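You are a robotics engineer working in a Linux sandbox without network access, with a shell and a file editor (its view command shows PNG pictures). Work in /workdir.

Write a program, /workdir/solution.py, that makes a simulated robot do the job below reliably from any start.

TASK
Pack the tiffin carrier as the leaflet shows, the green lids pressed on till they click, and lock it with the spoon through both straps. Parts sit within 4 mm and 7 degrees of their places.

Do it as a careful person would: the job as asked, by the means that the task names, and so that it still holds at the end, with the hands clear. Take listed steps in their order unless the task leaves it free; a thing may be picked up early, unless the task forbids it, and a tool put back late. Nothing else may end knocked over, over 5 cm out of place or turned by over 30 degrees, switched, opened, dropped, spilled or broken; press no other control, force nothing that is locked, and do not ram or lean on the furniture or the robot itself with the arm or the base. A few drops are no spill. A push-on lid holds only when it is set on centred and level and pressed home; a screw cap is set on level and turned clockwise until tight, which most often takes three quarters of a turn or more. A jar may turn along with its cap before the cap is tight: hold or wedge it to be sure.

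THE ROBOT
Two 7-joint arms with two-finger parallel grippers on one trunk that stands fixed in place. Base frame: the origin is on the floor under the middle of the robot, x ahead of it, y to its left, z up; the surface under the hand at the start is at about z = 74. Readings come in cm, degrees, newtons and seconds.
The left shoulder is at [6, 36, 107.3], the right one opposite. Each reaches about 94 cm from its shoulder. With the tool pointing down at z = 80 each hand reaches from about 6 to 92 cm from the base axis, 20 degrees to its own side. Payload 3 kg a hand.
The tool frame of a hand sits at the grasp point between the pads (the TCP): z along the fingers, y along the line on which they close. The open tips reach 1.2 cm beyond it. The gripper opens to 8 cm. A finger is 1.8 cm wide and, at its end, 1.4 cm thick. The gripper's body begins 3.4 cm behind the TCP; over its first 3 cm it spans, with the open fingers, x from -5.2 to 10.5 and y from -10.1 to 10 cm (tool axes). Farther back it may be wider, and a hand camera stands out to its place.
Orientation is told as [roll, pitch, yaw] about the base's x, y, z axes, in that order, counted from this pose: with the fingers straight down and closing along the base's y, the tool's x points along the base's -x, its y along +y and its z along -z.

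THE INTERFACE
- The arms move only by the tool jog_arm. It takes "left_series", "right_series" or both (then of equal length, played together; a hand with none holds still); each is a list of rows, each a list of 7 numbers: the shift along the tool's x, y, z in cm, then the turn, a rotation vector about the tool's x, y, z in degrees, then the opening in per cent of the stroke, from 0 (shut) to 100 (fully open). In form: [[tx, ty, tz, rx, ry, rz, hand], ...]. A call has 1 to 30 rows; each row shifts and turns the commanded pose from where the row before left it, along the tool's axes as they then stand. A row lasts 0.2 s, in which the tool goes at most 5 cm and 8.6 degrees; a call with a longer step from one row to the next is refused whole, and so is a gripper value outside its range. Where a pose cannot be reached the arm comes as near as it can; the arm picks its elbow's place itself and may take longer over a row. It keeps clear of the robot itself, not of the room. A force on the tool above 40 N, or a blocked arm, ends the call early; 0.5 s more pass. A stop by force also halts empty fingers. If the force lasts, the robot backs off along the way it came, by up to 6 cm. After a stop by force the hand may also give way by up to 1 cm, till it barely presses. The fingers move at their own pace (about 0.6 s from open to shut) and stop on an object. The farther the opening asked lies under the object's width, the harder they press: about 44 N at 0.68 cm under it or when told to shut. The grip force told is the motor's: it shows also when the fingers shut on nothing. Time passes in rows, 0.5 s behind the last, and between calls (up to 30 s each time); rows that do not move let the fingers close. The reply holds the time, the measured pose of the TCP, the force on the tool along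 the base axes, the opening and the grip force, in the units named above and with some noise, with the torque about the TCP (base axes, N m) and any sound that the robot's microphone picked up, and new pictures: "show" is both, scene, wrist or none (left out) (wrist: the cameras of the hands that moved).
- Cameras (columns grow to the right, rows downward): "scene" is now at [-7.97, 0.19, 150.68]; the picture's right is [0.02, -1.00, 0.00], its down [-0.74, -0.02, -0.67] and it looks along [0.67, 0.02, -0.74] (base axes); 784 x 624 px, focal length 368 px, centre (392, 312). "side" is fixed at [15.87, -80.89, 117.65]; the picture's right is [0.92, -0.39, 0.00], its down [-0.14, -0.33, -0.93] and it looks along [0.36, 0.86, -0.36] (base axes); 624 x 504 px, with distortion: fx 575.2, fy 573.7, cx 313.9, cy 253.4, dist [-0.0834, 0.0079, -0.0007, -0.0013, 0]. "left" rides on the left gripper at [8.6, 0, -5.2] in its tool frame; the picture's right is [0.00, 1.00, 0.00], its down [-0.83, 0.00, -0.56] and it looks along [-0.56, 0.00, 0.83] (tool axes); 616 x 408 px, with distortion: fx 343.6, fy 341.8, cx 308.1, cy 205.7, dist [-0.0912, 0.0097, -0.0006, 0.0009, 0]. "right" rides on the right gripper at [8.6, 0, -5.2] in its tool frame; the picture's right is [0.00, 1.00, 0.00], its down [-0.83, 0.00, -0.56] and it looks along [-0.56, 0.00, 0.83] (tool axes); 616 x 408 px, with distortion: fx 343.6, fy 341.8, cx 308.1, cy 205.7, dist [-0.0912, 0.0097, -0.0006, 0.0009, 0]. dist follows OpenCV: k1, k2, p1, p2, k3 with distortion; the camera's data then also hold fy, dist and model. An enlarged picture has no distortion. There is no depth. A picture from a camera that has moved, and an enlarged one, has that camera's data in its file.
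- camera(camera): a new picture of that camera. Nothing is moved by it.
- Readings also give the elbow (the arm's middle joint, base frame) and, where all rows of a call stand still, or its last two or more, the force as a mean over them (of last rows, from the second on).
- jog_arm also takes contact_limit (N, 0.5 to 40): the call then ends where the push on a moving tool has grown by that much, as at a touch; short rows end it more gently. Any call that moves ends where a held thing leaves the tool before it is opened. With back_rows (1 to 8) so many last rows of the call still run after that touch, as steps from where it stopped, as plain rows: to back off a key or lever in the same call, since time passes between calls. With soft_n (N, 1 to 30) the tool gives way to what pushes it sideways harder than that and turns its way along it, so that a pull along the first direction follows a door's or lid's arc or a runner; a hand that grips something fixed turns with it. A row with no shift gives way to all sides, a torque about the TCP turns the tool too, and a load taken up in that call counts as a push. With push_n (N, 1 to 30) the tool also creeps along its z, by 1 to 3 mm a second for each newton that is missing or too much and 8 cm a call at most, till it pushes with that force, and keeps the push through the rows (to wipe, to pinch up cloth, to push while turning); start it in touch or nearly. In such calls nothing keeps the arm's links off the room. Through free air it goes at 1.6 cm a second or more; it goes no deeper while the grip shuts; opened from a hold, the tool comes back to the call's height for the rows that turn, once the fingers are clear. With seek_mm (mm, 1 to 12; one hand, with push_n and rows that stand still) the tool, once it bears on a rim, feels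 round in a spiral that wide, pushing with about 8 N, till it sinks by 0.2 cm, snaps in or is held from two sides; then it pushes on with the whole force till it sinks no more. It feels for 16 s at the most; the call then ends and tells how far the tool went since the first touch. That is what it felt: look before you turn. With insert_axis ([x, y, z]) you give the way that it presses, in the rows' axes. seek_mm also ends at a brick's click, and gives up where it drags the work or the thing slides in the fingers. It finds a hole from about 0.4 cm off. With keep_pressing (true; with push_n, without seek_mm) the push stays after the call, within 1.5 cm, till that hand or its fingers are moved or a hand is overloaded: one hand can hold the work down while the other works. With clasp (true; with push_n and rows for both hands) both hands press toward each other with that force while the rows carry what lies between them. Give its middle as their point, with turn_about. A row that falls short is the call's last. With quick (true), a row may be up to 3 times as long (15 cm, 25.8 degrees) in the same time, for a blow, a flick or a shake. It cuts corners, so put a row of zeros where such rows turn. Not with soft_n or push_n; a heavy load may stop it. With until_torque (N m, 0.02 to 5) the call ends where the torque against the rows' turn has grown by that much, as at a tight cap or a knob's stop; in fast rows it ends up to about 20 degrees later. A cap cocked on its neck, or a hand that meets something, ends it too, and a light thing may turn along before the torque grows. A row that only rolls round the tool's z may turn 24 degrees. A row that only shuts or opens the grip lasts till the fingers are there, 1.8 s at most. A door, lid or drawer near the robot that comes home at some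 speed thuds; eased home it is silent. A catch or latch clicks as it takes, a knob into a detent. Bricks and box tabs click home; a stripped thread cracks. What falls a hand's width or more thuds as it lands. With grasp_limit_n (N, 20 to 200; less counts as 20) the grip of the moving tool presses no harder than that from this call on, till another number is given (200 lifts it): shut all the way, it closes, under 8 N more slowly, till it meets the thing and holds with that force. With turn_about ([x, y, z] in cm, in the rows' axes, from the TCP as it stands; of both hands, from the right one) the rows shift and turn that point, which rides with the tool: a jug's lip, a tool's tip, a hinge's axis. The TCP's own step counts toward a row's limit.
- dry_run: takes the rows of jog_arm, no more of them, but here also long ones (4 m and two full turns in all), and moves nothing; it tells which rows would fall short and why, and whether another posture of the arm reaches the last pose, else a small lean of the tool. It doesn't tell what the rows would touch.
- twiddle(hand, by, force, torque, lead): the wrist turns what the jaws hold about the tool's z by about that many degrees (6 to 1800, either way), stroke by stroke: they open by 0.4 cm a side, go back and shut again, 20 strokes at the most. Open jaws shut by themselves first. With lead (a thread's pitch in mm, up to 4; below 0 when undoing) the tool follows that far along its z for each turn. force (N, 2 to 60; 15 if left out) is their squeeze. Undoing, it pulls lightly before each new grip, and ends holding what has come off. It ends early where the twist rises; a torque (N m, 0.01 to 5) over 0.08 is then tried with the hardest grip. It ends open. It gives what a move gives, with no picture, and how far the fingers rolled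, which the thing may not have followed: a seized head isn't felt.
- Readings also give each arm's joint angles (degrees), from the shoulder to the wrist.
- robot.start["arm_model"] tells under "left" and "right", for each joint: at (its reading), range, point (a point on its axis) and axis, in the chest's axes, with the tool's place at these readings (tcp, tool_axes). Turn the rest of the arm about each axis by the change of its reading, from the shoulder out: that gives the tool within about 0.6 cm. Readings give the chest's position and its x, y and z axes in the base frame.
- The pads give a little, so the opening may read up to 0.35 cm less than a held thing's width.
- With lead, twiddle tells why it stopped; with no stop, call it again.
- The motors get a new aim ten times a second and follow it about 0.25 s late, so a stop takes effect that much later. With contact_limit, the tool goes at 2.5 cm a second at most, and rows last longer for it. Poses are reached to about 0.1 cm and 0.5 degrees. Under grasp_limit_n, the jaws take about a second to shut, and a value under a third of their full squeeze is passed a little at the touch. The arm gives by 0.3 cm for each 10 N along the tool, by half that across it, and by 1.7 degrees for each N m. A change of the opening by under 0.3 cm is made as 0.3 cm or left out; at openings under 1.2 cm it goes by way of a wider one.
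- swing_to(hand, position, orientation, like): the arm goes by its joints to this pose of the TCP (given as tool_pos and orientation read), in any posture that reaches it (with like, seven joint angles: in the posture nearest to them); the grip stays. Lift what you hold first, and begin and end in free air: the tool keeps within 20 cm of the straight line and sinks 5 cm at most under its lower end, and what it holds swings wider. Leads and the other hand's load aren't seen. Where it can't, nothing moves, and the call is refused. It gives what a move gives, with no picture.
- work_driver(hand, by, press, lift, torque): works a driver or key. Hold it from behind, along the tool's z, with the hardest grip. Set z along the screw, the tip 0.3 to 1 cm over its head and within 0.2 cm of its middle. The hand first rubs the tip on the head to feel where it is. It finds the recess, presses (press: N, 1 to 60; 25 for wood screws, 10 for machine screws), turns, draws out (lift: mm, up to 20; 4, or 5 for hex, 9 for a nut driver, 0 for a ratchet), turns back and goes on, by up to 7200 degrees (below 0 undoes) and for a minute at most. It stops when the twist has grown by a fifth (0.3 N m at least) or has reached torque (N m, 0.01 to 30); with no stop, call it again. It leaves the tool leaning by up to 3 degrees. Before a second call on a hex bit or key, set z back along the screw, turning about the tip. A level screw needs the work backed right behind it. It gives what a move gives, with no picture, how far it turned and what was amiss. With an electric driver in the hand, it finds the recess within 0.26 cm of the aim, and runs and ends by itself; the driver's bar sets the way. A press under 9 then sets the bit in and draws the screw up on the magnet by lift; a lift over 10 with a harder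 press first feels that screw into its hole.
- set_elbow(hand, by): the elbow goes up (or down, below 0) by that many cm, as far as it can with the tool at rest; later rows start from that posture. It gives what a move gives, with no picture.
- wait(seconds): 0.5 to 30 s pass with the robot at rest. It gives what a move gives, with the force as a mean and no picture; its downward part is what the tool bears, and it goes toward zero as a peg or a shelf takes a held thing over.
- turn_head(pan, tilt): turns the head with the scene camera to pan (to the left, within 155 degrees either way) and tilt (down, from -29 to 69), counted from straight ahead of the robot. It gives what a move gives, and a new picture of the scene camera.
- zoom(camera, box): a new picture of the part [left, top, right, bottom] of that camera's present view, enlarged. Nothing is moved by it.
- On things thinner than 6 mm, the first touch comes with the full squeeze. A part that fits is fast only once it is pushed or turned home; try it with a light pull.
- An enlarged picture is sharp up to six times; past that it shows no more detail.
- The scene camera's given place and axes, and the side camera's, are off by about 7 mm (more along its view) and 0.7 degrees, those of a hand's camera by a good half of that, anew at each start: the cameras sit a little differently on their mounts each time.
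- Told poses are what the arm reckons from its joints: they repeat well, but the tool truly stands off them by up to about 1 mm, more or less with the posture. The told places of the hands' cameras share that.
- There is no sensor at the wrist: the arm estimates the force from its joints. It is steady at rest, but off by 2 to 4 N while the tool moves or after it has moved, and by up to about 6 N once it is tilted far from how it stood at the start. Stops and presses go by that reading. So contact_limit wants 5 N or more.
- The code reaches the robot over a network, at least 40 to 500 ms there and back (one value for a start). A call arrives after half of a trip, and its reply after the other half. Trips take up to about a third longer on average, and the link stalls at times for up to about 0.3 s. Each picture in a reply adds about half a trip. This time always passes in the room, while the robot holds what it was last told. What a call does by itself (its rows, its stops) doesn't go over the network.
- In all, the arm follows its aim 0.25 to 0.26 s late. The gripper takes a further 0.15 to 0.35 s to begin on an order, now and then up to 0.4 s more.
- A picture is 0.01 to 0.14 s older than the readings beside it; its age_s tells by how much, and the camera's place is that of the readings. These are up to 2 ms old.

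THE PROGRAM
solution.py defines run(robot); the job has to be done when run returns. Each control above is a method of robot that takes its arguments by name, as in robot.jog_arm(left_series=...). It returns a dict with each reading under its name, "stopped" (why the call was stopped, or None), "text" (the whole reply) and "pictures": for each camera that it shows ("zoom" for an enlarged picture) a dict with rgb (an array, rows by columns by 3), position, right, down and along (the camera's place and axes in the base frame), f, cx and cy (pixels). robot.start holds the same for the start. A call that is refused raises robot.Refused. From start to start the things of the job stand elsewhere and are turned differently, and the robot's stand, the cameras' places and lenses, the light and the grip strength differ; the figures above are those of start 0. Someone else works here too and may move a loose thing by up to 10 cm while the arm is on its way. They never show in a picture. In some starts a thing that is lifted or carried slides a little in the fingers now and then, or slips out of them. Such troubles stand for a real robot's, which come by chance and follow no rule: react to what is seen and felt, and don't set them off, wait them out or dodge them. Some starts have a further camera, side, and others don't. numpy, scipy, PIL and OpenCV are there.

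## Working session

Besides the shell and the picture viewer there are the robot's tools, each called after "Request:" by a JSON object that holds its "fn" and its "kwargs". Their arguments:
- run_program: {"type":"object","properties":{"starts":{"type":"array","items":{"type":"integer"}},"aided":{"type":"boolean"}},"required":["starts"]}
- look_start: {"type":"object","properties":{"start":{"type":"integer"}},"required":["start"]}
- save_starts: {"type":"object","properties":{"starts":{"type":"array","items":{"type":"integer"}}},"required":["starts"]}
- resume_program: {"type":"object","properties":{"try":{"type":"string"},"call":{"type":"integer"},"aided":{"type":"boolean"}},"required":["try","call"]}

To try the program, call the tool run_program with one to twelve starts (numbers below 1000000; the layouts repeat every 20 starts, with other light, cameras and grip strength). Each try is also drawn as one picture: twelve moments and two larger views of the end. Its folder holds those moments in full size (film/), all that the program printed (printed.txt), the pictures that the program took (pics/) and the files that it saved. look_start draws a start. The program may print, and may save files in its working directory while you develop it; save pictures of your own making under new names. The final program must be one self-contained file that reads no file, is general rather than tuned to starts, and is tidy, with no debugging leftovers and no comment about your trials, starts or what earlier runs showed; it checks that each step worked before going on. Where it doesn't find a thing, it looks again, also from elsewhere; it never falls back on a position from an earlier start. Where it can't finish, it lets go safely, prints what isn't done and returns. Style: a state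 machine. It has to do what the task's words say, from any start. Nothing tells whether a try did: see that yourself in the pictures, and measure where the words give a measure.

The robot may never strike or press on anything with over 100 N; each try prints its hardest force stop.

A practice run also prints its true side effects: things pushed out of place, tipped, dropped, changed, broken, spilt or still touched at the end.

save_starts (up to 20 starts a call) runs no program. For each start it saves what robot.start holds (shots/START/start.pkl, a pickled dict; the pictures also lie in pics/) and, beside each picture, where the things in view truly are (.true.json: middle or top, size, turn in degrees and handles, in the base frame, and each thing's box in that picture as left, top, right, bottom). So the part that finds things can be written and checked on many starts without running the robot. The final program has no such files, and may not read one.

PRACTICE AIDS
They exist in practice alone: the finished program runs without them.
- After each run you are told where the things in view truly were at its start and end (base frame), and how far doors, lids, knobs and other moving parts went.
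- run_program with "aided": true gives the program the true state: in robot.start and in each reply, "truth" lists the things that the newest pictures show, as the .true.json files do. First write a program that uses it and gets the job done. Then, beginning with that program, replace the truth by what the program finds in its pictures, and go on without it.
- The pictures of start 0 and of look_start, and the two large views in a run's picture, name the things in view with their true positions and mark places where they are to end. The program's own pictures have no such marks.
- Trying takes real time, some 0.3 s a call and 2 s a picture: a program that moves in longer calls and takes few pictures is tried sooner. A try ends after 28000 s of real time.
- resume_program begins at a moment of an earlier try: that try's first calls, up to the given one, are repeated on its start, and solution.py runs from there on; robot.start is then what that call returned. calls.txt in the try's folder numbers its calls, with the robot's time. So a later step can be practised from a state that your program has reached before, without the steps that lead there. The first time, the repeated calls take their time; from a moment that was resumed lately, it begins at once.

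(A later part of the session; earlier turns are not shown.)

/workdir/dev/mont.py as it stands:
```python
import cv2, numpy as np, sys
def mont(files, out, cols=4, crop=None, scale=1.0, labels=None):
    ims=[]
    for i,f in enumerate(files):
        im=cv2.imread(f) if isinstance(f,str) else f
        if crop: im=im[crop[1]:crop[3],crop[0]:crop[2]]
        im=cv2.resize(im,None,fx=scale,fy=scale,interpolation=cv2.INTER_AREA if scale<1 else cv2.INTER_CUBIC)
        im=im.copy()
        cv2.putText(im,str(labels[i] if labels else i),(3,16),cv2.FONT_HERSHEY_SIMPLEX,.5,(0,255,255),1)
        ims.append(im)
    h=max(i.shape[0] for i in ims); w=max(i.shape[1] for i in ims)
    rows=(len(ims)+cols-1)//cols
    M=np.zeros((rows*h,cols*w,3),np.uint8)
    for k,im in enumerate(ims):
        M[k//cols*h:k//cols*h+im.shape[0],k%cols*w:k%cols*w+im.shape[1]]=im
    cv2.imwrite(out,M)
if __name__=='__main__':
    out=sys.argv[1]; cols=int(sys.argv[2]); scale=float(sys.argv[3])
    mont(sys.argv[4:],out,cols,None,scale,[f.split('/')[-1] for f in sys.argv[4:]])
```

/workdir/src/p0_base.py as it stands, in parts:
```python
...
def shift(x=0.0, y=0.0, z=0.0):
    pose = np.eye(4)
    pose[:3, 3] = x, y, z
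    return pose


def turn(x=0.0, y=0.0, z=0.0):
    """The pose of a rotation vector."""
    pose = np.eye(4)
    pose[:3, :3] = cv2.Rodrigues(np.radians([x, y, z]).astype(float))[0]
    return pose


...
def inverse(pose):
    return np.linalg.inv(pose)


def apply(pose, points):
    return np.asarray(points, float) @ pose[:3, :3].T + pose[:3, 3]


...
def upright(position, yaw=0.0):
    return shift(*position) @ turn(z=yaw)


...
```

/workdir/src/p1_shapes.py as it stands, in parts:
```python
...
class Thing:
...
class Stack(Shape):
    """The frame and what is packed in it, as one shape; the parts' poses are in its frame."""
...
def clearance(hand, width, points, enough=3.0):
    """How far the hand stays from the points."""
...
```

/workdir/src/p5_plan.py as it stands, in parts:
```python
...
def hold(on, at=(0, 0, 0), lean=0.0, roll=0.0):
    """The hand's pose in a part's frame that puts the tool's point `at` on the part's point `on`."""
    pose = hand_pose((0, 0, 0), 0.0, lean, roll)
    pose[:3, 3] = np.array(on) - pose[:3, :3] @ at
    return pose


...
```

```bash
cd /workdir && grep -h "SLIDE\|REFUSED\|swing" runs/019_start*/log.txt | cut -c1-170 | head -50; for s in 1 3; do echo == $s; sed -n '/CHOOSE chutney/,$p' runs/019_start$s/log.txt | grep -v "loc.*\(idli\|handle\|spoon\|tiffin lid\|green\)\|swing\|RELEASE\|LIFT\|feel -\?0.0" | cut -c1-150 | head -$((s==1?62:22)); done
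```

```text
     #132 SLIDE empty tin carry [-0.0,0.0,0.1,0.0,-3.8] w 0.31 z 103
     #166 SLIDE chutney pot carry [0.1,-0.0,0.1,2.0,3.2] w 3.86 z 103
     #175 SLIDE chutney pot lower [-0.0,-0.0,0.2,3.0,2.4] w 3.84 z 86
     #225 SLIDE chutney pot lower [0.0,-0.0,-0.0,-3.0,-0.4] w 3.85 z 83
     #232 SLIDE chutney pot set_aside [-4.6,3.9,24.1,88.0,-33.9] w 3.6 z 103
     #95 SLIDE inner plate align [-0.1,0.0,0.0,0.0,3.3] w 1.64 z 103
     #251 SLIDE green lid align [0.1,-0.1,0.1,1.0,-3.2] w 4.54 z 103
   swing False [60.0,-7.0,103.0] [53.0,10.0,-29.0,116.0,23.0,47.0,116.0] [-45.0,36.0,84.0,120.0,-36.0,48.0,-198.0] dt 0
   swing True [52.0,-15.0,103.0] [20.0,-1.0,-0.0,125.0,15.0,63.0,57.0] [34.0,-1.0,-13.0,125.0,15.0,63.0,58.0] dt 2
     #307 SLIDE green lid align [-0.0,-0.0,0.2,2.0,3.6] w 4.54 z 95
     #385 SLIDE empty tin carry [0.0,-0.0,0.3,0.0,-4.0] w 0.29 z 103
     #386 SLIDE empty tin carry [-0.0,-0.1,0.3,1.0,-0.4] w 0.28 z 103
     #496 SLIDE tiffin lid carry [0.0,0.1,0.7,0.0,1.0] w 2.25 z 103
     #577 SLIDE spoon aim_spoon [-0.0,0.0,0.1,3.0,-0.2] w 2.86 z 92
   swing True [57.0,-14.0,103.0] [21.0,-0.0,0.0,128.0,22.0,43.0,-69.0] [7.0,0.0,13.0,128.0,22.0,43.0,-70.0] dt 2
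   swing True [55.0,-13.0,103.0] [24.0,2.0,0.0,123.0,2.0,56.0,-99.0] [3.0,2.0,22.0,123.0,1.0,56.0,-99.0] dt 2
== 1
#149 t=280 cpu=35 CHOOSE chutney pot
   plan right take 0.1 put 5.2 [71.6,-34.5,74.0] yaw -90 place [2.56,0.06,5.6] 165
#149 t=280 cpu=37 APPROACH chutney pot
   loc p33r chutney pot L0.84 q0.84 n77 d [0.14,0.15,0.0] -0.0 err[0.13,0.11,0.0] 
   loc p34r chutney pot L0.90 q0.90 n152 d [-0.01,-0.0,0.0] -0.0 err[0.12,0.11,0.0] 
#156 t=295 cpu=37 GRASP chutney pot
   grip 3.6 3.9 18.4 F [0.8, 0.1, -0.5]
#163 t=308 cpu=37 CARRY chutney pot
     #166 SLIDE chutney pot carry [0.1,-0.0,0.1,2.0,3.2] w 3.86 z 103
   free ['p35r'] chutney pot L0.46 d [0.0,-0.04,-0.17] [0.1,-1.9,0.0] err[-0.0,-0.02,0.03] TILT2
   loc p35r carrier L0.64 q0.64 n985 d [0.02,0.13,-0.02] -0.1 err[-0.01,0.08,-0.03] yaw-0.5 
#167 t=318 cpu=38 ALIGN chutney pot
   free ['p36r'] chutney pot L0.46 d [-0.08,-0.11,-0.47] [-0.2,2.4,0.0] err[0.03,-0.02,-0.37] TILT2
   loc p36r carrier L0.64 q0.64 n968 d [0.02,-0.02,-0.01] -0.2 err[0.01,0.07,-0.04] yaw-0.7 
#174 t=328 cpu=38 LOWER chutney pot
     #175 SLIDE chutney pot lower [-0.0,-0.0,0.2,3.0,2.4] w 3.84 z 86
   loc p37r carrier L0.69 q0.69 n763 d [-0.03,-0.0,-0.04] -0.0 err[-0.02,0.07,-0.08] yaw-0.7 
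     #180 jog_arm stopped in row 4 (right hand): the force on the tool changed by as much as was asked; the  [] F [-0.1, -0.4, 0.8] [57.06, -2.26, 83.
     #181 jog_arm stopped in row 4 (right hand): the force on the tool changed by as much as was asked; the  [] F [0.6, -0.8, 0.8] [57.03, -2.22, 83.1
   feel 0.42 miss 0.42 F [0.6, -0.8, 0.8]
#181 t=342 cpu=39 UNJAM chutney pot
#182 t=348 cpu=39 ALIGN chutney pot
   free ['p38r'] chutney pot L0.43 d [-0.08,-0.05,-0.42] [-0.1,-2.2,-0.0] err[0.03,-0.07,0.19] TILT5
   loc p38r carrier L0.61 q0.61 n963 d [0.03,-0.0,0.04] 0.1 err[0.01,0.07,-0.04] yaw-0.6 
#189 t=356 cpu=40 LOWER chutney pot
   loc p39r carrier L0.68 q0.68 n767 d [-0.01,-0.0,-0.03] -0.0 err[0.0,0.06,-0.07] yaw-0.7 
     #197 jog_arm stopped in row 5 (right hand): the force on the tool changed by as much as was asked; the  [] F [0.0, 0.1, 0.7] [57.06, -2.21, 83.14
     #198 jog_arm stopped in row 4 (right hand): the force on the tool changed by as much as was asked; the  [] F [1.3, -0.3, 0.1] [57.07, -2.23, 83.1
   feel 0.44 miss 0.44 F [1.3, -0.3, 0.1]
#198 t=372 cpu=40 UNJAM chutney pot
#199 t=378 cpu=40 ALIGN chutney pot
   free ['p40r'] chutney pot L0.43 d [-0.08,-0.05,-0.41] [-0.1,-2.0,0.0] err[-0.03,-0.08,0.17] TILT4
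   loc p40r carrier L0.59 q0.59 n950 d [-0.0,0.01,0.02] 0.2 err[-0.0,0.08,-0.05] yaw-0.5 
#202 t=381 cpu=41 LOWER chutney pot
   loc p41r carrier L0.64 q0.64 n774 d [-0.01,-0.01,-0.03] -0.1 err[-0.01,0.06,-0.08] yaw-0.7 
     #208 jog_arm stopped in row 5 (right hand): the force on the tool changed by as much as was asked; the  [] F [-0.6, -1.7, 0.1] [57.16, -2.22, 83.
     #209 jog_arm stopped in row 3 (right hand): the force on the tool changed by as much as was asked; the  [] F [-0.1, -0.9, -0.2] [57.18, -2.23, 83
   feel 0.40 miss 0.40 F [-0.1, -0.9, -0.2]
#209 t=395 cpu=42 UNJAM chutney pot
#210 t=401 cpu=42 ALIGN chutney pot
   free ['p42r'] chutney pot L0.45 d [-0.08,-0.05,-0.38] [-0.0,-2.2,0.0] err[-0.01,-0.08,0.15] TILT4
   loc p42r carrier L0.54 q0.54 n966 d [0.2,0.05,0.06] 0.2 err[0.18,0.12,-0.03] yaw-0.5 
#216 t=408 cpu=42 LOWER chutney pot
   loc p43r carrier L0.52 q0.52 n772 d [-0.03,-0.0,-0.05] -2.9 err[0.16,0.12,-0.08] yaw-3.4 
     #224 jog_arm stopped in row 6 (right hand): the force on the tool changed by as much as was asked; the  [] F [1.5, -1.4, -0.2] [57.12, -2.28, 83.
     #225 jog_arm stopped in row 3 (right hand): the force on the tool changed by as much as was asked; the  [] F [0.9, -1.0, 0.0] [57.13, -2.28, 83.0
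     #225 SLIDE chutney pot lower [0.0,-0.0,-0.0,-3.0,-0.4] w 3.85 z 83
   feel 0.33 miss 0.33 F [0.9, -1.0, 0.0]
#225 t=424 cpu=43 UNJAM chutney pot
#226 t=430 cpu=43 ALIGN chutney pot
   free ['p44r'] chutney pot L0.43 d [-0.49,-0.06,-0.07] [0.0,1.9,-0.0] err[0.39,-0.17,0.3] TILT3
#230 t=434 cpu=43 SET_ASIDE chutney pot
     #232 jog_arm stopped in row 25 (right hand): the held thing left the tool; the commanded pose is now th ['heard: thud'] F [-0.4, 0.8, -0.7] [68.4
     #232 SLIDE chutney pot set_aside [-4.6,3.9,24.1,88.0,-33.9] w 3.6 z 103
#232 t=441 cpu=43 RECOVER chutney pot
   free ['p45r'] chutney pot L0.03 d [0.0,0.01,-0.09] [-0.0,1.7,-0.0] err[-0.02,-1.13,26.24] TILT90
   grip 4.35 4.3 0.1 F [-0.5, -0.3, -0.8]
#235 t=444 cpu=43 CHOOSE chutney pot
#235 t=444 cpu=43 SEARCH chutney pot
   find p46r chutney pot []
   find p47r chutney pot []
   find p49S chutney pot []
== 3
#146 t=279 cpu=30 CHOOSE chutney pot
   plan left take 0.9 put 4.8 [40.3,-34.6,74.4] yaw 105 place [-2.57,0.09,5.6] -15
#146 t=279 cpu=32 APPROACH chutney pot
   loc p33l chutney pot L0.80 q0.80 n78 d [0.07,-0.04,0.0] -0.0 err[0.07,0.03,0.0] 
   loc p33l chutney pot L0.87 q0.87 n79 d [0.1,-0.14,0.0] 0.0 err[0.08,0.01,0.0] 
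   loc p33l carrier L0.60 q0.60 n691 d [-0.06,0.04,0.02] -0.2 err[0.05,0.03,0.01] yaw-0.6 
   loc p34l chutney pot L0.81 q0.81 n157 d [0.01,0.01,0.01] -0.0 err[0.08,0.03,0.01] 
#152 t=293 cpu=33 GRASP chutney pot
   grip 3.6 3.89 17.3 F [0.2, 0.5, 2.8]
#159 t=306 cpu=33 CARRY chutney pot
   free ['p35l'] chutney pot L0.49 d [0.49,-0.06,-0.4] [0.0,-1.9,-0.0] err[-0.17,-0.49,-0.4]
#162 t=314 cpu=33 SET_ASIDE chutney pot
   grip 5.4 5.38 0.1 F [-0.1, 0.3, 0.4]
#168 t=332 cpu=33 CHOOSE chutney pot
   plan left take 0.9 put 4.8 [40.4,-34.7,74.4] yaw 105 place [-2.57,0.09,5.6] -15
#168 t=332 cpu=36 APPROACH chutney pot
   loc p36l chutney pot L0.85 q0.85 n79 d [0.07,-0.1,-0.01] -0.0 err[0.05,0.12,0.0] 
   loc p36l carrier L0.59 q0.59 n771 d [-0.02,-0.06,-0.0] -0.0 err[-0.0,0.05,0.01] yaw-0.6 
   loc p37l chutney pot L0.79 q0.79 n157 d [-0.05,0.01,0.01] -0.0 err[0.05,0.07,0.01] 
#173 t=342 cpu=37 GRASP chutney pot
   grip 3.6 3.89 17.9 F [1.4, 1.7, 1.2]
#180 t=355 cpu=37 CARRY chutney pot
```

```bash
cd /workdir && f(){ grep -v "swing\|RELEASE\|feel -\?0.0\|CHOOSE" | cut -c1-150; }; sed -n '/^#383\|^#38[0-4] .*CARRY/,/INSPECT/p' runs/019_start2/log.txt | f | head -14;  sed -n '/LIFT tiffin lid/,/INSPECT/p' runs/019_start2/log.txt | f;  sed -n '/LIFT spoon/,$p' runs/019_start2/log.txt | f; echo; sed -n '/^#220 /,/^#25/p' runs/019_start0/log.txt | f | head -24;  sed -n '/GRASP idli/,/^#48/p' runs/019_start0/log.txt | f | grep -v "loc.*idli" | head -60
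```

```text
#383 t=876 cpu=62 LIFT empty tin
#384 t=878 cpu=62 CARRY empty tin
     #385 SLIDE empty tin carry [0.0,-0.0,0.3,0.0,-4.0] w 0.29 z 103
     #386 SLIDE empty tin carry [-0.0,-0.1,0.3,1.0,-0.4] w 0.28 z 103
   free ['p69l'] empty tin L0.62 d [0.3,0.02,-0.59] [-0.4,-1.0,-6.4] err[0.02,-0.22,0.14] yaw0.2 TILT1
   loc p69l carrier L0.63 q0.63 n960 d [-0.14,-0.14,0.02] -0.8 err[0.12,-0.02,-0.01] yaw0.3 
#387 t=887 cpu=63 ALIGN empty tin
   free ['p70l'] empty tin L0.64 d [0.03,0.05,-0.06] [-0.1,-0.1,-0.3] err[0.06,-0.17,0.02] yaw0.0 TILT1
   loc p70l carrier L0.51 q0.51 n690 d [-0.06,-0.0,0.0] 0.3 err[0.11,-0.08,-0.01] yaw0.5 
#392 t=897 cpu=64 LOWER empty tin
   grip 1.6 1.58 0.0 F [1.5, 0.2, -0.2]
#398 t=914 cpu=64 INSPECT empty tin
#494 t=1122 cpu=77 LIFT tiffin lid
#495 t=1124 cpu=77 CARRY tiffin lid
     #496 SLIDE tiffin lid carry [0.0,0.1,0.7,0.0,1.0] w 2.25 z 103
   free ['p86l'] tiffin lid L0.55 d [-0.03,0.07,-0.71] [-0.1,-0.6,0.0] err[0.03,-0.07,-0.06]
   loc p86l carrier L0.58 q0.58 n1004 d [-0.3,-0.15,0.09] -0.6 err[0.12,-0.1,0.01] yaw0.1 
#498 t=1131 cpu=79 ALIGN tiffin lid
   free ['p87l'] tiffin lid L0.63 d [0.04,0.0,0.01] [0.0,0.7,-0.0] err[0.12,-0.09,-0.0] TILT1
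   loc p87l carrier L0.49 q0.49 n671 d [0.04,-0.02,0.01] 0.3 err[0.15,-0.06,0.02] yaw0.4 
#504 t=1143 cpu=80 LOWER tiffin lid
   grip 3.4 3.44 0.0 F [0.4, 1.4, 1.0]
#510 t=1158 cpu=80 INSPECT tiffin lid
#559 t=1258 cpu=87 LIFT spoon
#560 t=1260 cpu=87 CARRY spoon
   loc p96r carrier L0.62 q0.62 n557 d [-0.25,-0.01,0.03] 0.1 err[-0.0,-0.03,-0.01] yaw0.8 
#563 t=1266 cpu=88 ALIGN spoon
#565 t=1272 cpu=88 AIM_SPOON spoon
   free ['p97L', 'p98r'] spoon L0.67 d [-0.17,0.03,-0.07] [-1.2,-0.1,-0.2] err[-0.07,-0.02,0.03] yaw0.6 TILT1
   free ['p99L', 'p100r'] spoon L0.66 d [-0.01,-0.03,0.02] [-1.0,-0.1,0.1] err[-0.0,-0.01,0.04] yaw0.8 TILT1
     #577 SLIDE spoon aim_spoon [-0.0,0.0,0.1,3.0,-0.2] w 2.86 z 92
   free ['p101L', 'p102r'] spoon L0.67 d [0.0,0.0,-0.02] [-0.6,0.0,-0.1] err[0.0,-0.0,0.11] yaw0.8 TILT3
#583 t=1298 cpu=89 THREAD spoon
   grip 4.2 4.16 0.0 F [0.2, -2.0, -2.2]
#594 t=1326 cpu=89 INSPECT spoon
   loc p105r carrier L0.58 q0.58 n700 d [0.18,0.0,-0.0] -0.0 err[0.04,0.15,-0.01] yaw0.8 
   free ['p105r'] spoon L0.65 d [0.05,-0.02,-0.17] [0.9,-0.4,0.7] err[0.0,0.32,-0.11] yaw0.5
#597 t=1330 cpu=90 FINISH 

#220 t=488 cpu=43 UNJAM chutney pot
#221 t=495 cpu=43 ALIGN chutney pot
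   free ['p45r'] chutney pot L0.48 d [0.0,0.05,-0.09] [0.0,-0.6,-0.0] err[0.13,-0.07,-0.15]
   loc p45r carrier L0.45 q0.45 n971 d [-0.0,0.01,-0.0] 0.3 err[0.11,0.14,-0.06] yaw0.3 
#223 t=496 cpu=43 LOWER chutney pot
   loc p46r carrier L0.35 q0.35 n954 d [-0.08,0.06,0.03] 4.4 err[0.14,0.23,-0.03] yaw4.7 
   grip 4.35 4.32 0.0 F [0.6, 0.2, 2.2]
#234 t=524 cpu=44 INSPECT chutney pot
   loc p47r carrier L0.50 q0.50 n973 d [-0.01,0.04,0.02] -5.8 err[0.08,0.16,-0.01] yaw-1.1 
   free ['p47r'] chutney pot L0.42 d [-0.1,-0.05,-0.11] [-0.1,0.2,-0.0] err[0.18,-0.12,-0.12]
#237 t=527 cpu=45 SEARCH chutney pot
   find p48l carrier [61.6,0.4] err[-0.16,0.25,-0.02] yaw-1.1 [0.52,0.52]
   plan right take 0.2 put 5.2 [50.5,-14.8,74.4] yaw -45 place [2.66,0.0,5.6] -165
#241 t=538 cpu=46 APPROACH chutney pot
   loc p49r chutney pot L0.77 q0.77 n77 d [-0.04,0.08,0.0] -0.0 err[0.11,-0.0,0.0] 
   loc p49r green lid L0.58 q0.58 n52 d [-0.04,0.05,-0.0] -0.0 err[0.08,-0.07,-0.0] 
   loc p49r idli L0.74 q0.74 n44 d [-0.06,0.05,-0.0] -0.0 err[0.02,0.07,0.0] 
   loc p49r carrier L0.52 q0.52 n1065 d [0.21,0.26,-0.02] -2.4 err[0.14,0.11,-0.03] yaw-3.4 
   loc p50r chutney pot L0.81 q0.81 n154 d [-0.06,-0.0,-0.01] 0.0 err[0.06,-0.0,-0.01] 
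#249 t=556 cpu=47 GRASP chutney pot
   grip 3.6 3.91 17.5 F [0.4, 0.3, 2.3]
#255 t=569 cpu=47 LIFT chutney pot
#424 t=933 cpu=64 GRASP idli
   grip 4.35 4.25 5.2 F [-0.7, -0.6, 0.9]
#430 t=945 cpu=64 LIFT idli
#431 t=948 cpu=64 CARRY idli
   free ['p76r'] idli L0.57 d [0.25,0.03,-0.29] [-0.1,-2.0,-0.0] err[0.1,-0.21,-0.24]
   loc p76r carrier L0.53 q0.53 n1064 d [0.18,0.06,-0.03] 0.1 err[0.04,-0.07,-0.03] yaw-0.7 
#434 t=956 cpu=65 ALIGN idli
   free ['p77r'] idli L0.53 d [0.48,-0.01,-0.46] [0.1,-5.7,0.0] err[0.14,-0.39,-0.4]
#440 t=966 cpu=65 SET_ASIDE idli
   grip 6.0 5.95 0.2 F [-0.4, -1.3, 2.8]
   plan right take 0.0 put 7.8 [51.8,-29.8,74.4] yaw 60 place [-2.55,0.05,10.2] 0
#447 t=989 cpu=66 APPROACH idli
   loc p78r spoon L0.86 q0.86 n238 d [0.01,0.0,0.0] 0.1 err[0.08,-0.06,0.0] yaw-0.3 
#452 t=996 cpu=67 GRASP idli
   grip 4.35 4.39 1.3 F [-0.5, -0.4, 2.5]
#456 t=1006 cpu=67 LIFT idli
#457 t=1008 cpu=67 CARRY idli
   free ['p80r'] idli L0.55 d [0.25,0.0,-0.27] [-0.1,-3.0,0.0] err[0.05,-0.17,-0.31]
   loc p80r carrier L0.53 q0.53 n1073 d [-0.02,-0.0,-0.0] -0.0 err[0.03,-0.05,-0.03] yaw-0.7 
#460 t=1016 cpu=68 ALIGN idli
   free ['p81r'] idli L0.54 d [0.25,0.02,-0.27] [0.0,-2.3,0.0] err[0.07,-0.23,-0.3]
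   loc p81r carrier L0.45 q0.45 n815 d [-0.03,0.07,0.01] 0.2 err[0.09,-0.0,-0.02] yaw-0.5 
#467 t=1029 cpu=69 LOWER idli
#468 t=1033 cpu=69 RECOVER idli
   free ['p82r'] idli L0.28 d [0.01,0.09,-0.01] [0.0,4.0,-0.0] err[0.12,0.07,0.01]
   grip 4.85 4.9 0.1 F [-1.2, 1.2, 2.9]
#471 t=1038 cpu=69 INSPECT idli
   loc p83r carrier L0.54 q0.54 n858 d [0.03,-0.05,-0.03] -0.1 err[0.06,-0.04,-0.05] yaw-0.6 
   free ['p83r'] idli L0.59 d [0.13,0.1,0.09] [1.0,-0.7,-0.0] err[0.12,-0.07,0.05]
   plan right take 0.1 put 7.7 [51.8,-37.2,74.4] yaw 90 place [2.55,0.07,10.2] 180
#474 t=1043 cpu=71 APPROACH idli
   loc p84r spoon L0.86 q0.86 n215 d [-0.08,-0.05,-0.0] -0.1 err[0.14,-0.14,0.0] yaw-0.4 
#480 t=1058 cpu=71 GRASP idli
```

```bash
cd /workdir && cat dev/search4.py; sed -n 1,42p dev/geo.py | cut -c1-200
```

```text
import sys; sys.path.insert(0,'dev')
from geo import *
from scipy.optimize import differential_evolution as de
S=straps()
def opt(name,ev,b):
    def f(x):
        d,pen=ev(x); return -min(d.values())+pen
    r=de(f,b,seed=1,maxiter=30,popsize=10,polish=False,tol=0)
    d,c=ev(r.x); print(name,np.round(r.x,2).tolist(),'clear',round(min(d.values()),2),{k:round(float(v),2) for k,v in d.items() if v<1.2},flush=True)
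if sys.argv[1]=='a':
  T=tinpts(10.2); pts=np.vstack([S[S[:,2]>12],T[T[:,0]>-1]])
  for yb,sg in (((170,250),1),((110,190),-1)):
   for lim in (6,10,14):
    def ev(x):
        R=Rot.from_rotvec(rz(x[0])[:,0]*x[2]*sg,degrees=True).as_matrix()@tool(x[0],x[1])
        C=np.array([[a,b,1.2] for a in (-.8,.8) for b in (-1.3,1.3)]); c=C[np.argmin((C@R.T)[:,2])]
        p=np.array([2.55,0,7.9])-R@c
        return clear(p,R,0,pts),0
    opt('press',ev,[yb,(1,lim),(1,lim)])
else:
  T=tinpts(14.8); pts=np.vstack([S[S[:,2]>14],T[T[:,0]>-3]])
  for dz in (.6,1.0,1.3,1.6,2.0):
    def ev(x):
        R=tool(x[0],x[1]); p=np.array([2.5,0,9.9+1.1+dz])-R@[x[2],0,x[3]]
        return clear(p,R,4.4+.3,pts),0
    opt(f'idli {dz}',ev,[(179,181),(-5,30),(-.6,.6),(.8,.9)])
import numpy as np
from scipy.spatial import ConvexHull
from lib import *
def hull(pts):
    e=ConvexHull(np.array(pts,float)).equations
    return np.unique(np.round(e,6),axis=0)
def prism(levels):
    return hull([(x,y,-h) for h,x0,x1,y0,y1 in levels for x in (x0,x1) for y in (y0,y1)])
def slab(poly,half):
    return hull([(x,y,-h) for x,h in poly for y in (-half,half)])
a=np.linspace(0,2*np.pi,25)[:-1]
BODY={'body':prism([(3.4,-2.0,2.0,-10.3,10.1),(8.5,-3.16,3.16,-10.4,10.1),(12.6,-3.16,3.16,-10.4,10.1)]),
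 'rear':prism([(4.4,-5.25,-2.8,-1.75,1.75),(8.2,-5.25,-2.8,-1.75,1.75)]),
 'stalk':slab([(8.0,6.83),(8.4,7.77),(3.2,9.77),(2.8,8.83)],.5),
 'cam':slab([(11.1,6.8),(9.3,8.15),(7.55,6.2),(9.4,4.8)],1.35),
 'l7':hull([(4.45*np.cos(t),4.45*np.sin(t),-h) for t in a for h in (10.9,26)]),
 'bulge':prism([(10.9,-4.3,4.3,-10,0),(15.5,-4.3,4.3,-10,0)])}
TIP=prism([(-1.2,-.9,.9,0,1.4),(.6,-.9,.9,0,1.4)])
UP=prism([(.6,-.9,.9,.8,1.4),(2.3,-1.05,1.05,1.2,2.56),(3.4,-1.05,1.05,1.2,2.58)])
def sd(E,q): return (q@E[:,:3].T+E[:,3]).max(1)
def clear(p,R,w,pts):
    q=(pts-p)@R
    d={k:sd(E,q).min() for k,E in BODY.items()}
    f=q.copy(); f[:,1]=abs(f[:,1])-w/2
    d['tip']=sd(TIP,f).min(); d['up']=sd(UP,f).min()
    return d
def straps():
    P=[]
    for z in list(np.arange(4,16.9,.2))+[16.85]+list(np.arange(17,18.71,.1)):
        hw=1.17 if z<=16.86 else .88 if z<=18.1 else .88-(z-18.1)*.63
        for v in np.linspace(-hw,hw,9):
            for u in (5.7,6.0,-5.7,-6.0): P.append((u,v,z))
    return np.array(P)
def tinpts(top,r=5.25):
    t=np.linspace(0,2*np.pi,160,endpoint=False)
    return np.array([(rr*np.cos(a),rr*np.sin(a),z) for a in t for rr,z in [(5.5,top)]+[(r,top-d) for d in np.arange(0,4.3,.4)]])
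def tool(yaw,lean): return rz(yaw)@Rot.from_euler('y',lean,degrees=True).as_matrix()@R0
def contact(R,top,height):
    """length of the vertical contact line (from top down by height; top in tool frame) within the pad less a border"""
    s=np.linspace(0,height,60); q=top+s[:,None]*(R.T@[0,0,-1.])
    ok=(abs(q[:,0])<.75)&(q[:,2]<1.15)&(q[:,2]>-.55)
    return ok.mean()*height
```

```bash
cd /workdir && python3 dev/show.py 019_start0 1.6 p45r:carrier p49r:carrier p46r:carrier
```

```text
(1160, 1458, 3)
```

View /tmp/show.png

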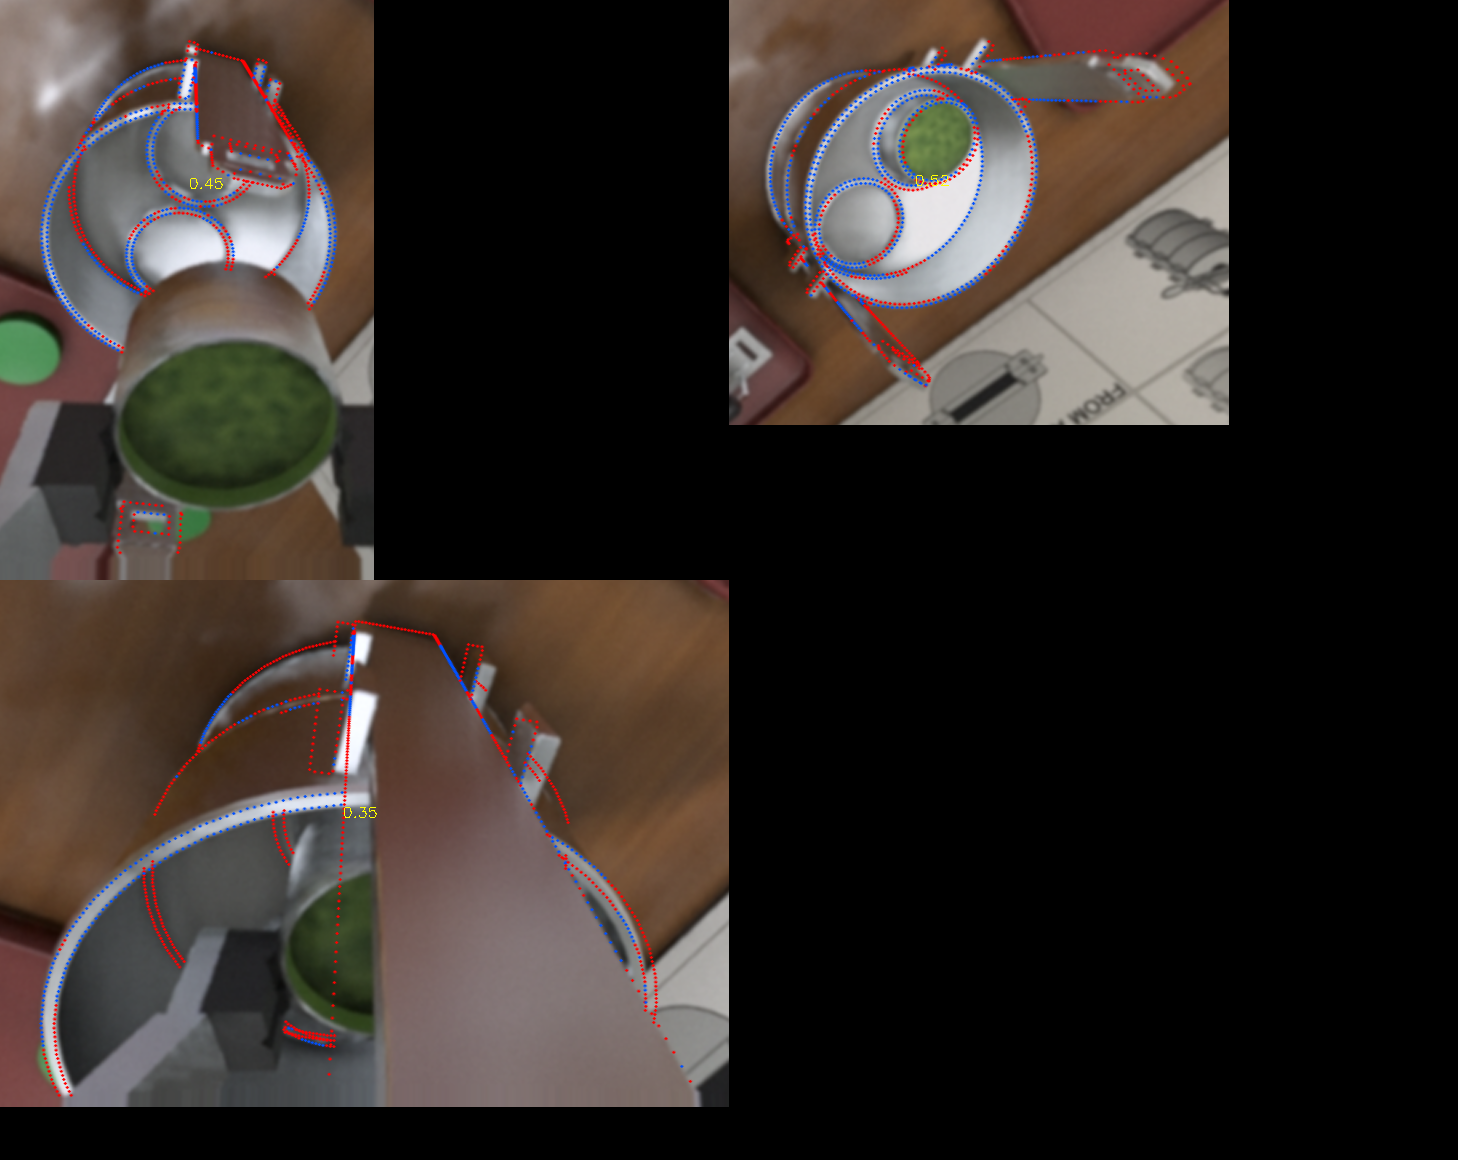

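```bash
cd /workdir && cat > dev/search5.py <<'EOF'
import sys; sys.path.insert(0,'/workdir/dev')
from vis import *
from scipy.optimize import differential_evolution as de
def contact(h,top,height):
    s=np.linspace(0,height,111); q=apply(inverse(h),np.c_[0*s,0*s,top-s])
    return ((abs(q[:,0])<.8)&(q[:,2]<1.2)&(q[:,2]>-.6)).mean()*height
def go(name,base,z,top,opening,over,drop,roll,yaws):
    obs=Stack([Thing('frame',np.eye(4)),Thing('empty tin',shift(z=base))]).room; obs=obs[obs[:,2]>z+1]
    def ev(x):
        h=hold((0,0,top),(x[2],0,x[3]),x[1],x[4]); return h,clearance(upright((-2.55,0,z+drop),x[0])@h,opening,obs)
    def f(x):
        h,c=ev(x); return -c+3*max(0,over-contact(h,top,top))
    r=de(f,[yaws,(-20,28),(-.7,.7),(-.6,.7),(-roll-1e-6,roll+1e-6)],seed=1,maxiter=22,popsize=8,polish=False,tol=0)
    h,c=ev(r.x); print(name,'over',over,'drop',drop,'->',np.round(r.x,2).tolist(),'clear %.2f'%c,'contact %.2f'%contact(h,top,top),flush=True)
if sys.argv[1]=='a':
  for yaws in ((0,50),(130,180)):
    for over,drop,roll in ((.65,.15,0),(1.2,.15,0),(1.2,.7,0),(1.2,1.2,0),(1.2,.5,6),(1.5,1.0,0)): go('pot',5.0,5.6,2.6,4.35,over,drop,roll,yaws)
else:
  for yaws in ((0,50),(130,180)):
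    for over,drop in ((.6,.7),(.95,.45),(.95,.7),(.95,1.0)): go('lid',5.0,7.8,1.1,5.0,over,drop,0,yaws)
EOF
(OMP_NUM_THREADS=1 python3 dev/search5.py a > /tmp/a.txt &  OMP_NUM_THREADS=1 python3 dev/search5.py b > /tmp/b.txt; wait); cat /tmp/a.txt /tmp/b.txt
```

```text
pot over 0.65 drop 0.15 -> [17.23, 18.31, -0.06, 0.58, 0.0] clear -0.08 contact 0.66
pot over 1.2 drop 0.15 -> [1.39, 19.48, -0.14, -0.42, -0.0] clear -0.19 contact 1.71
pot over 1.2 drop 0.7 -> [21.01, 13.53, 0.65, 0.05, 0.0] clear -0.13 contact 1.19
pot over 1.2 drop 1.2 -> [18.78, 15.05, 0.58, 0.01, 0.0] clear 0.07 contact 1.24
pot over 1.2 drop 0.5 -> [13.27, 8.7, 0.62, -0.01, 5.53] clear 0.20 contact 1.22
pot over 1.5 drop 1.0 -> [21.05, 16.02, 0.44, -0.24, -0.0] clear -0.12 contact 1.50
pot over 0.65 drop 0.15 -> [168.88, -15.9, -0.69, 0.21, -0.0] clear -0.04 contact 1.03
pot over 1.2 drop 0.15 -> [169.27, -16.94, -0.54, 0.07, 0.0] clear -0.09 contact 1.19
pot over 1.2 drop 0.7 -> [168.92, -17.17, -0.64, 0.03, 0.0] clear -0.11 contact 1.22
pot over 1.2 drop 1.2 -> [168.62, -17.36, -0.67, 0.04, -0.0] clear -0.04 contact 1.22
pot over 1.2 drop 0.5 -> [170.68, -16.51, -0.69, -0.01, -2.53] clear -0.04 contact 1.26
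pot over 1.5 drop 1.0 -> [169.05, -17.32, -0.7, -0.26, 0.0] clear -0.10 contact 1.52
lid over 0.6 drop 0.7 -> [2.78, 15.7, 0.46, 0.62, -0.0] clear 0.27 contact 0.60
lid over 0.95 drop 0.45 -> [18.57, 7.59, 0.57, 0.24, 0.0] clear -0.03 contact 0.96
lid over 0.95 drop 0.7 -> [6.69, 18.34, 0.38, 0.27, -0.0] clear 0.11 contact 0.98
lid over 0.95 drop 1.0 -> [2.61, 16.41, 0.51, 0.28, 0.0] clear 0.27 contact 0.95
lid over 0.6 drop 0.7 -> [166.96, -18.21, -0.7, 0.53, 0.0] clear 0.13 contact 0.70
lid over 0.95 drop 0.45 -> [168.72, -17.33, -0.67, 0.23, 0.0] clear -0.03 contact 1.01
lid over 0.95 drop 0.7 -> [168.15, -17.84, -0.6, 0.29, -0.0] clear 0.05 contact 0.95
lid over 0.95 drop 1.0 -> [167.79, -18.26, -0.69, 0.27, 0.0] clear 0.08 contact 0.98
```

```bash
cd /workdir && cat > dev/search6.py <<'EOF'
import sys; sys.path.insert(0,'/workdir/dev')
from vis import *
from scipy.optimize import differential_evolution as de
def contact(h,top,height):
    s=np.linspace(0,height,111); q=apply(inverse(h),np.c_[0*s,0*s,top-s])
    return ((abs(q[:,0])<.75)&(q[:,2]<1.2)&(q[:,2]>-.6)).mean()*height
def go(opening,over,drop,roll):
    obs=Stack([Thing('frame',np.eye(4)),Thing('empty tin',shift(z=5))]).room; obs=obs[obs[:,2]>6.5]
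    def ev(x):
        h=hold((0,0,2.6),(x[1],0,x[2]),x[0]); return h,clearance(upright((-2.55,0,5.6+drop),15)@turn(x=x[3])@h,opening,obs)
    def f(x):
        h,c=ev(x); return -c+3*max(0,over-contact(h,2.6,2.6))
    r=de(f,[(0,22),(0,.7),(-.6,.5),(0,roll)],seed=1,maxiter=25,popsize=8,polish=False,tol=0)
    h,c=ev(r.x); print('open',opening,'over',over,'drop',drop,'->',np.round(r.x,2).tolist(),'clear %.2f'%c,'contact %.2f'%contact(h,2.6,2.6),flush=True)
op=float(sys.argv[1])
for over,drop,roll in ((1.2,.4,5),(1.2,.4,7),(1.2,.7,4),(1.2,.7,6),(1.5,.4,7),(1.5,.7,6),(1.5,.9,6)): go(op,over,drop,roll)
EOF
(OMP_NUM_THREADS=1 python3 dev/search6.py 4.35 > /tmp/a.txt &  OMP_NUM_THREADS=1 python3 dev/search6.py 4.5 > /tmp/b.txt; wait); cat /tmp/a.txt /tmp/b.txt
```

```text
open 4.35 over 1.2 drop 0.4 -> [13.37, 0.7, -0.05, 4.82] clear 0.26 contact 1.29
open 4.35 over 1.2 drop 0.4 -> [12.61, 0.7, 0.01, 4.65] clear 0.26 contact 1.22
open 4.35 over 1.2 drop 0.7 -> [11.94, 0.68, -0.02, 4.0] clear 0.22 contact 1.24
open 4.35 over 1.2 drop 0.7 -> [11.36, 0.69, -0.12, 6.0] clear 0.27 contact 1.34
open 4.35 over 1.5 drop 0.4 -> [13.0, 0.7, -0.25, 5.38] clear 0.22 contact 1.50
open 4.35 over 1.5 drop 0.7 -> [13.25, 0.68, -0.3, 6.0] clear 0.27 contact 1.55
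open 4.35 over 1.5 drop 0.9 -> [8.79, 0.63, -0.36, 6.0] clear 0.25 contact 1.57
open 4.5 over 1.2 drop 0.4 -> [14.02, 0.64, -0.06, 5.0] clear 0.20 contact 1.29
open 4.5 over 1.2 drop 0.4 -> [13.75, 0.57, 0.03, 5.87] clear 0.22 contact 1.22
open 4.5 over 1.2 drop 0.7 -> [8.99, 0.7, -0.0, 3.67] clear 0.16 contact 1.22
open 4.5 over 1.2 drop 0.7 -> [2.68, 0.7, -0.01, 5.44] clear 0.29 contact 1.22
open 4.5 over 1.5 drop 0.4 -> [14.63, 0.6, -0.24, 5.3] clear 0.16 contact 1.50
open 4.5 over 1.5 drop 0.7 -> [13.41, 0.65, -0.27, 6.0] clear 0.19 contact 1.52
open 4.5 over 1.5 drop 0.9 -> [3.28, 0.7, -0.29, 5.64] clear 0.25 contact 1.50
```

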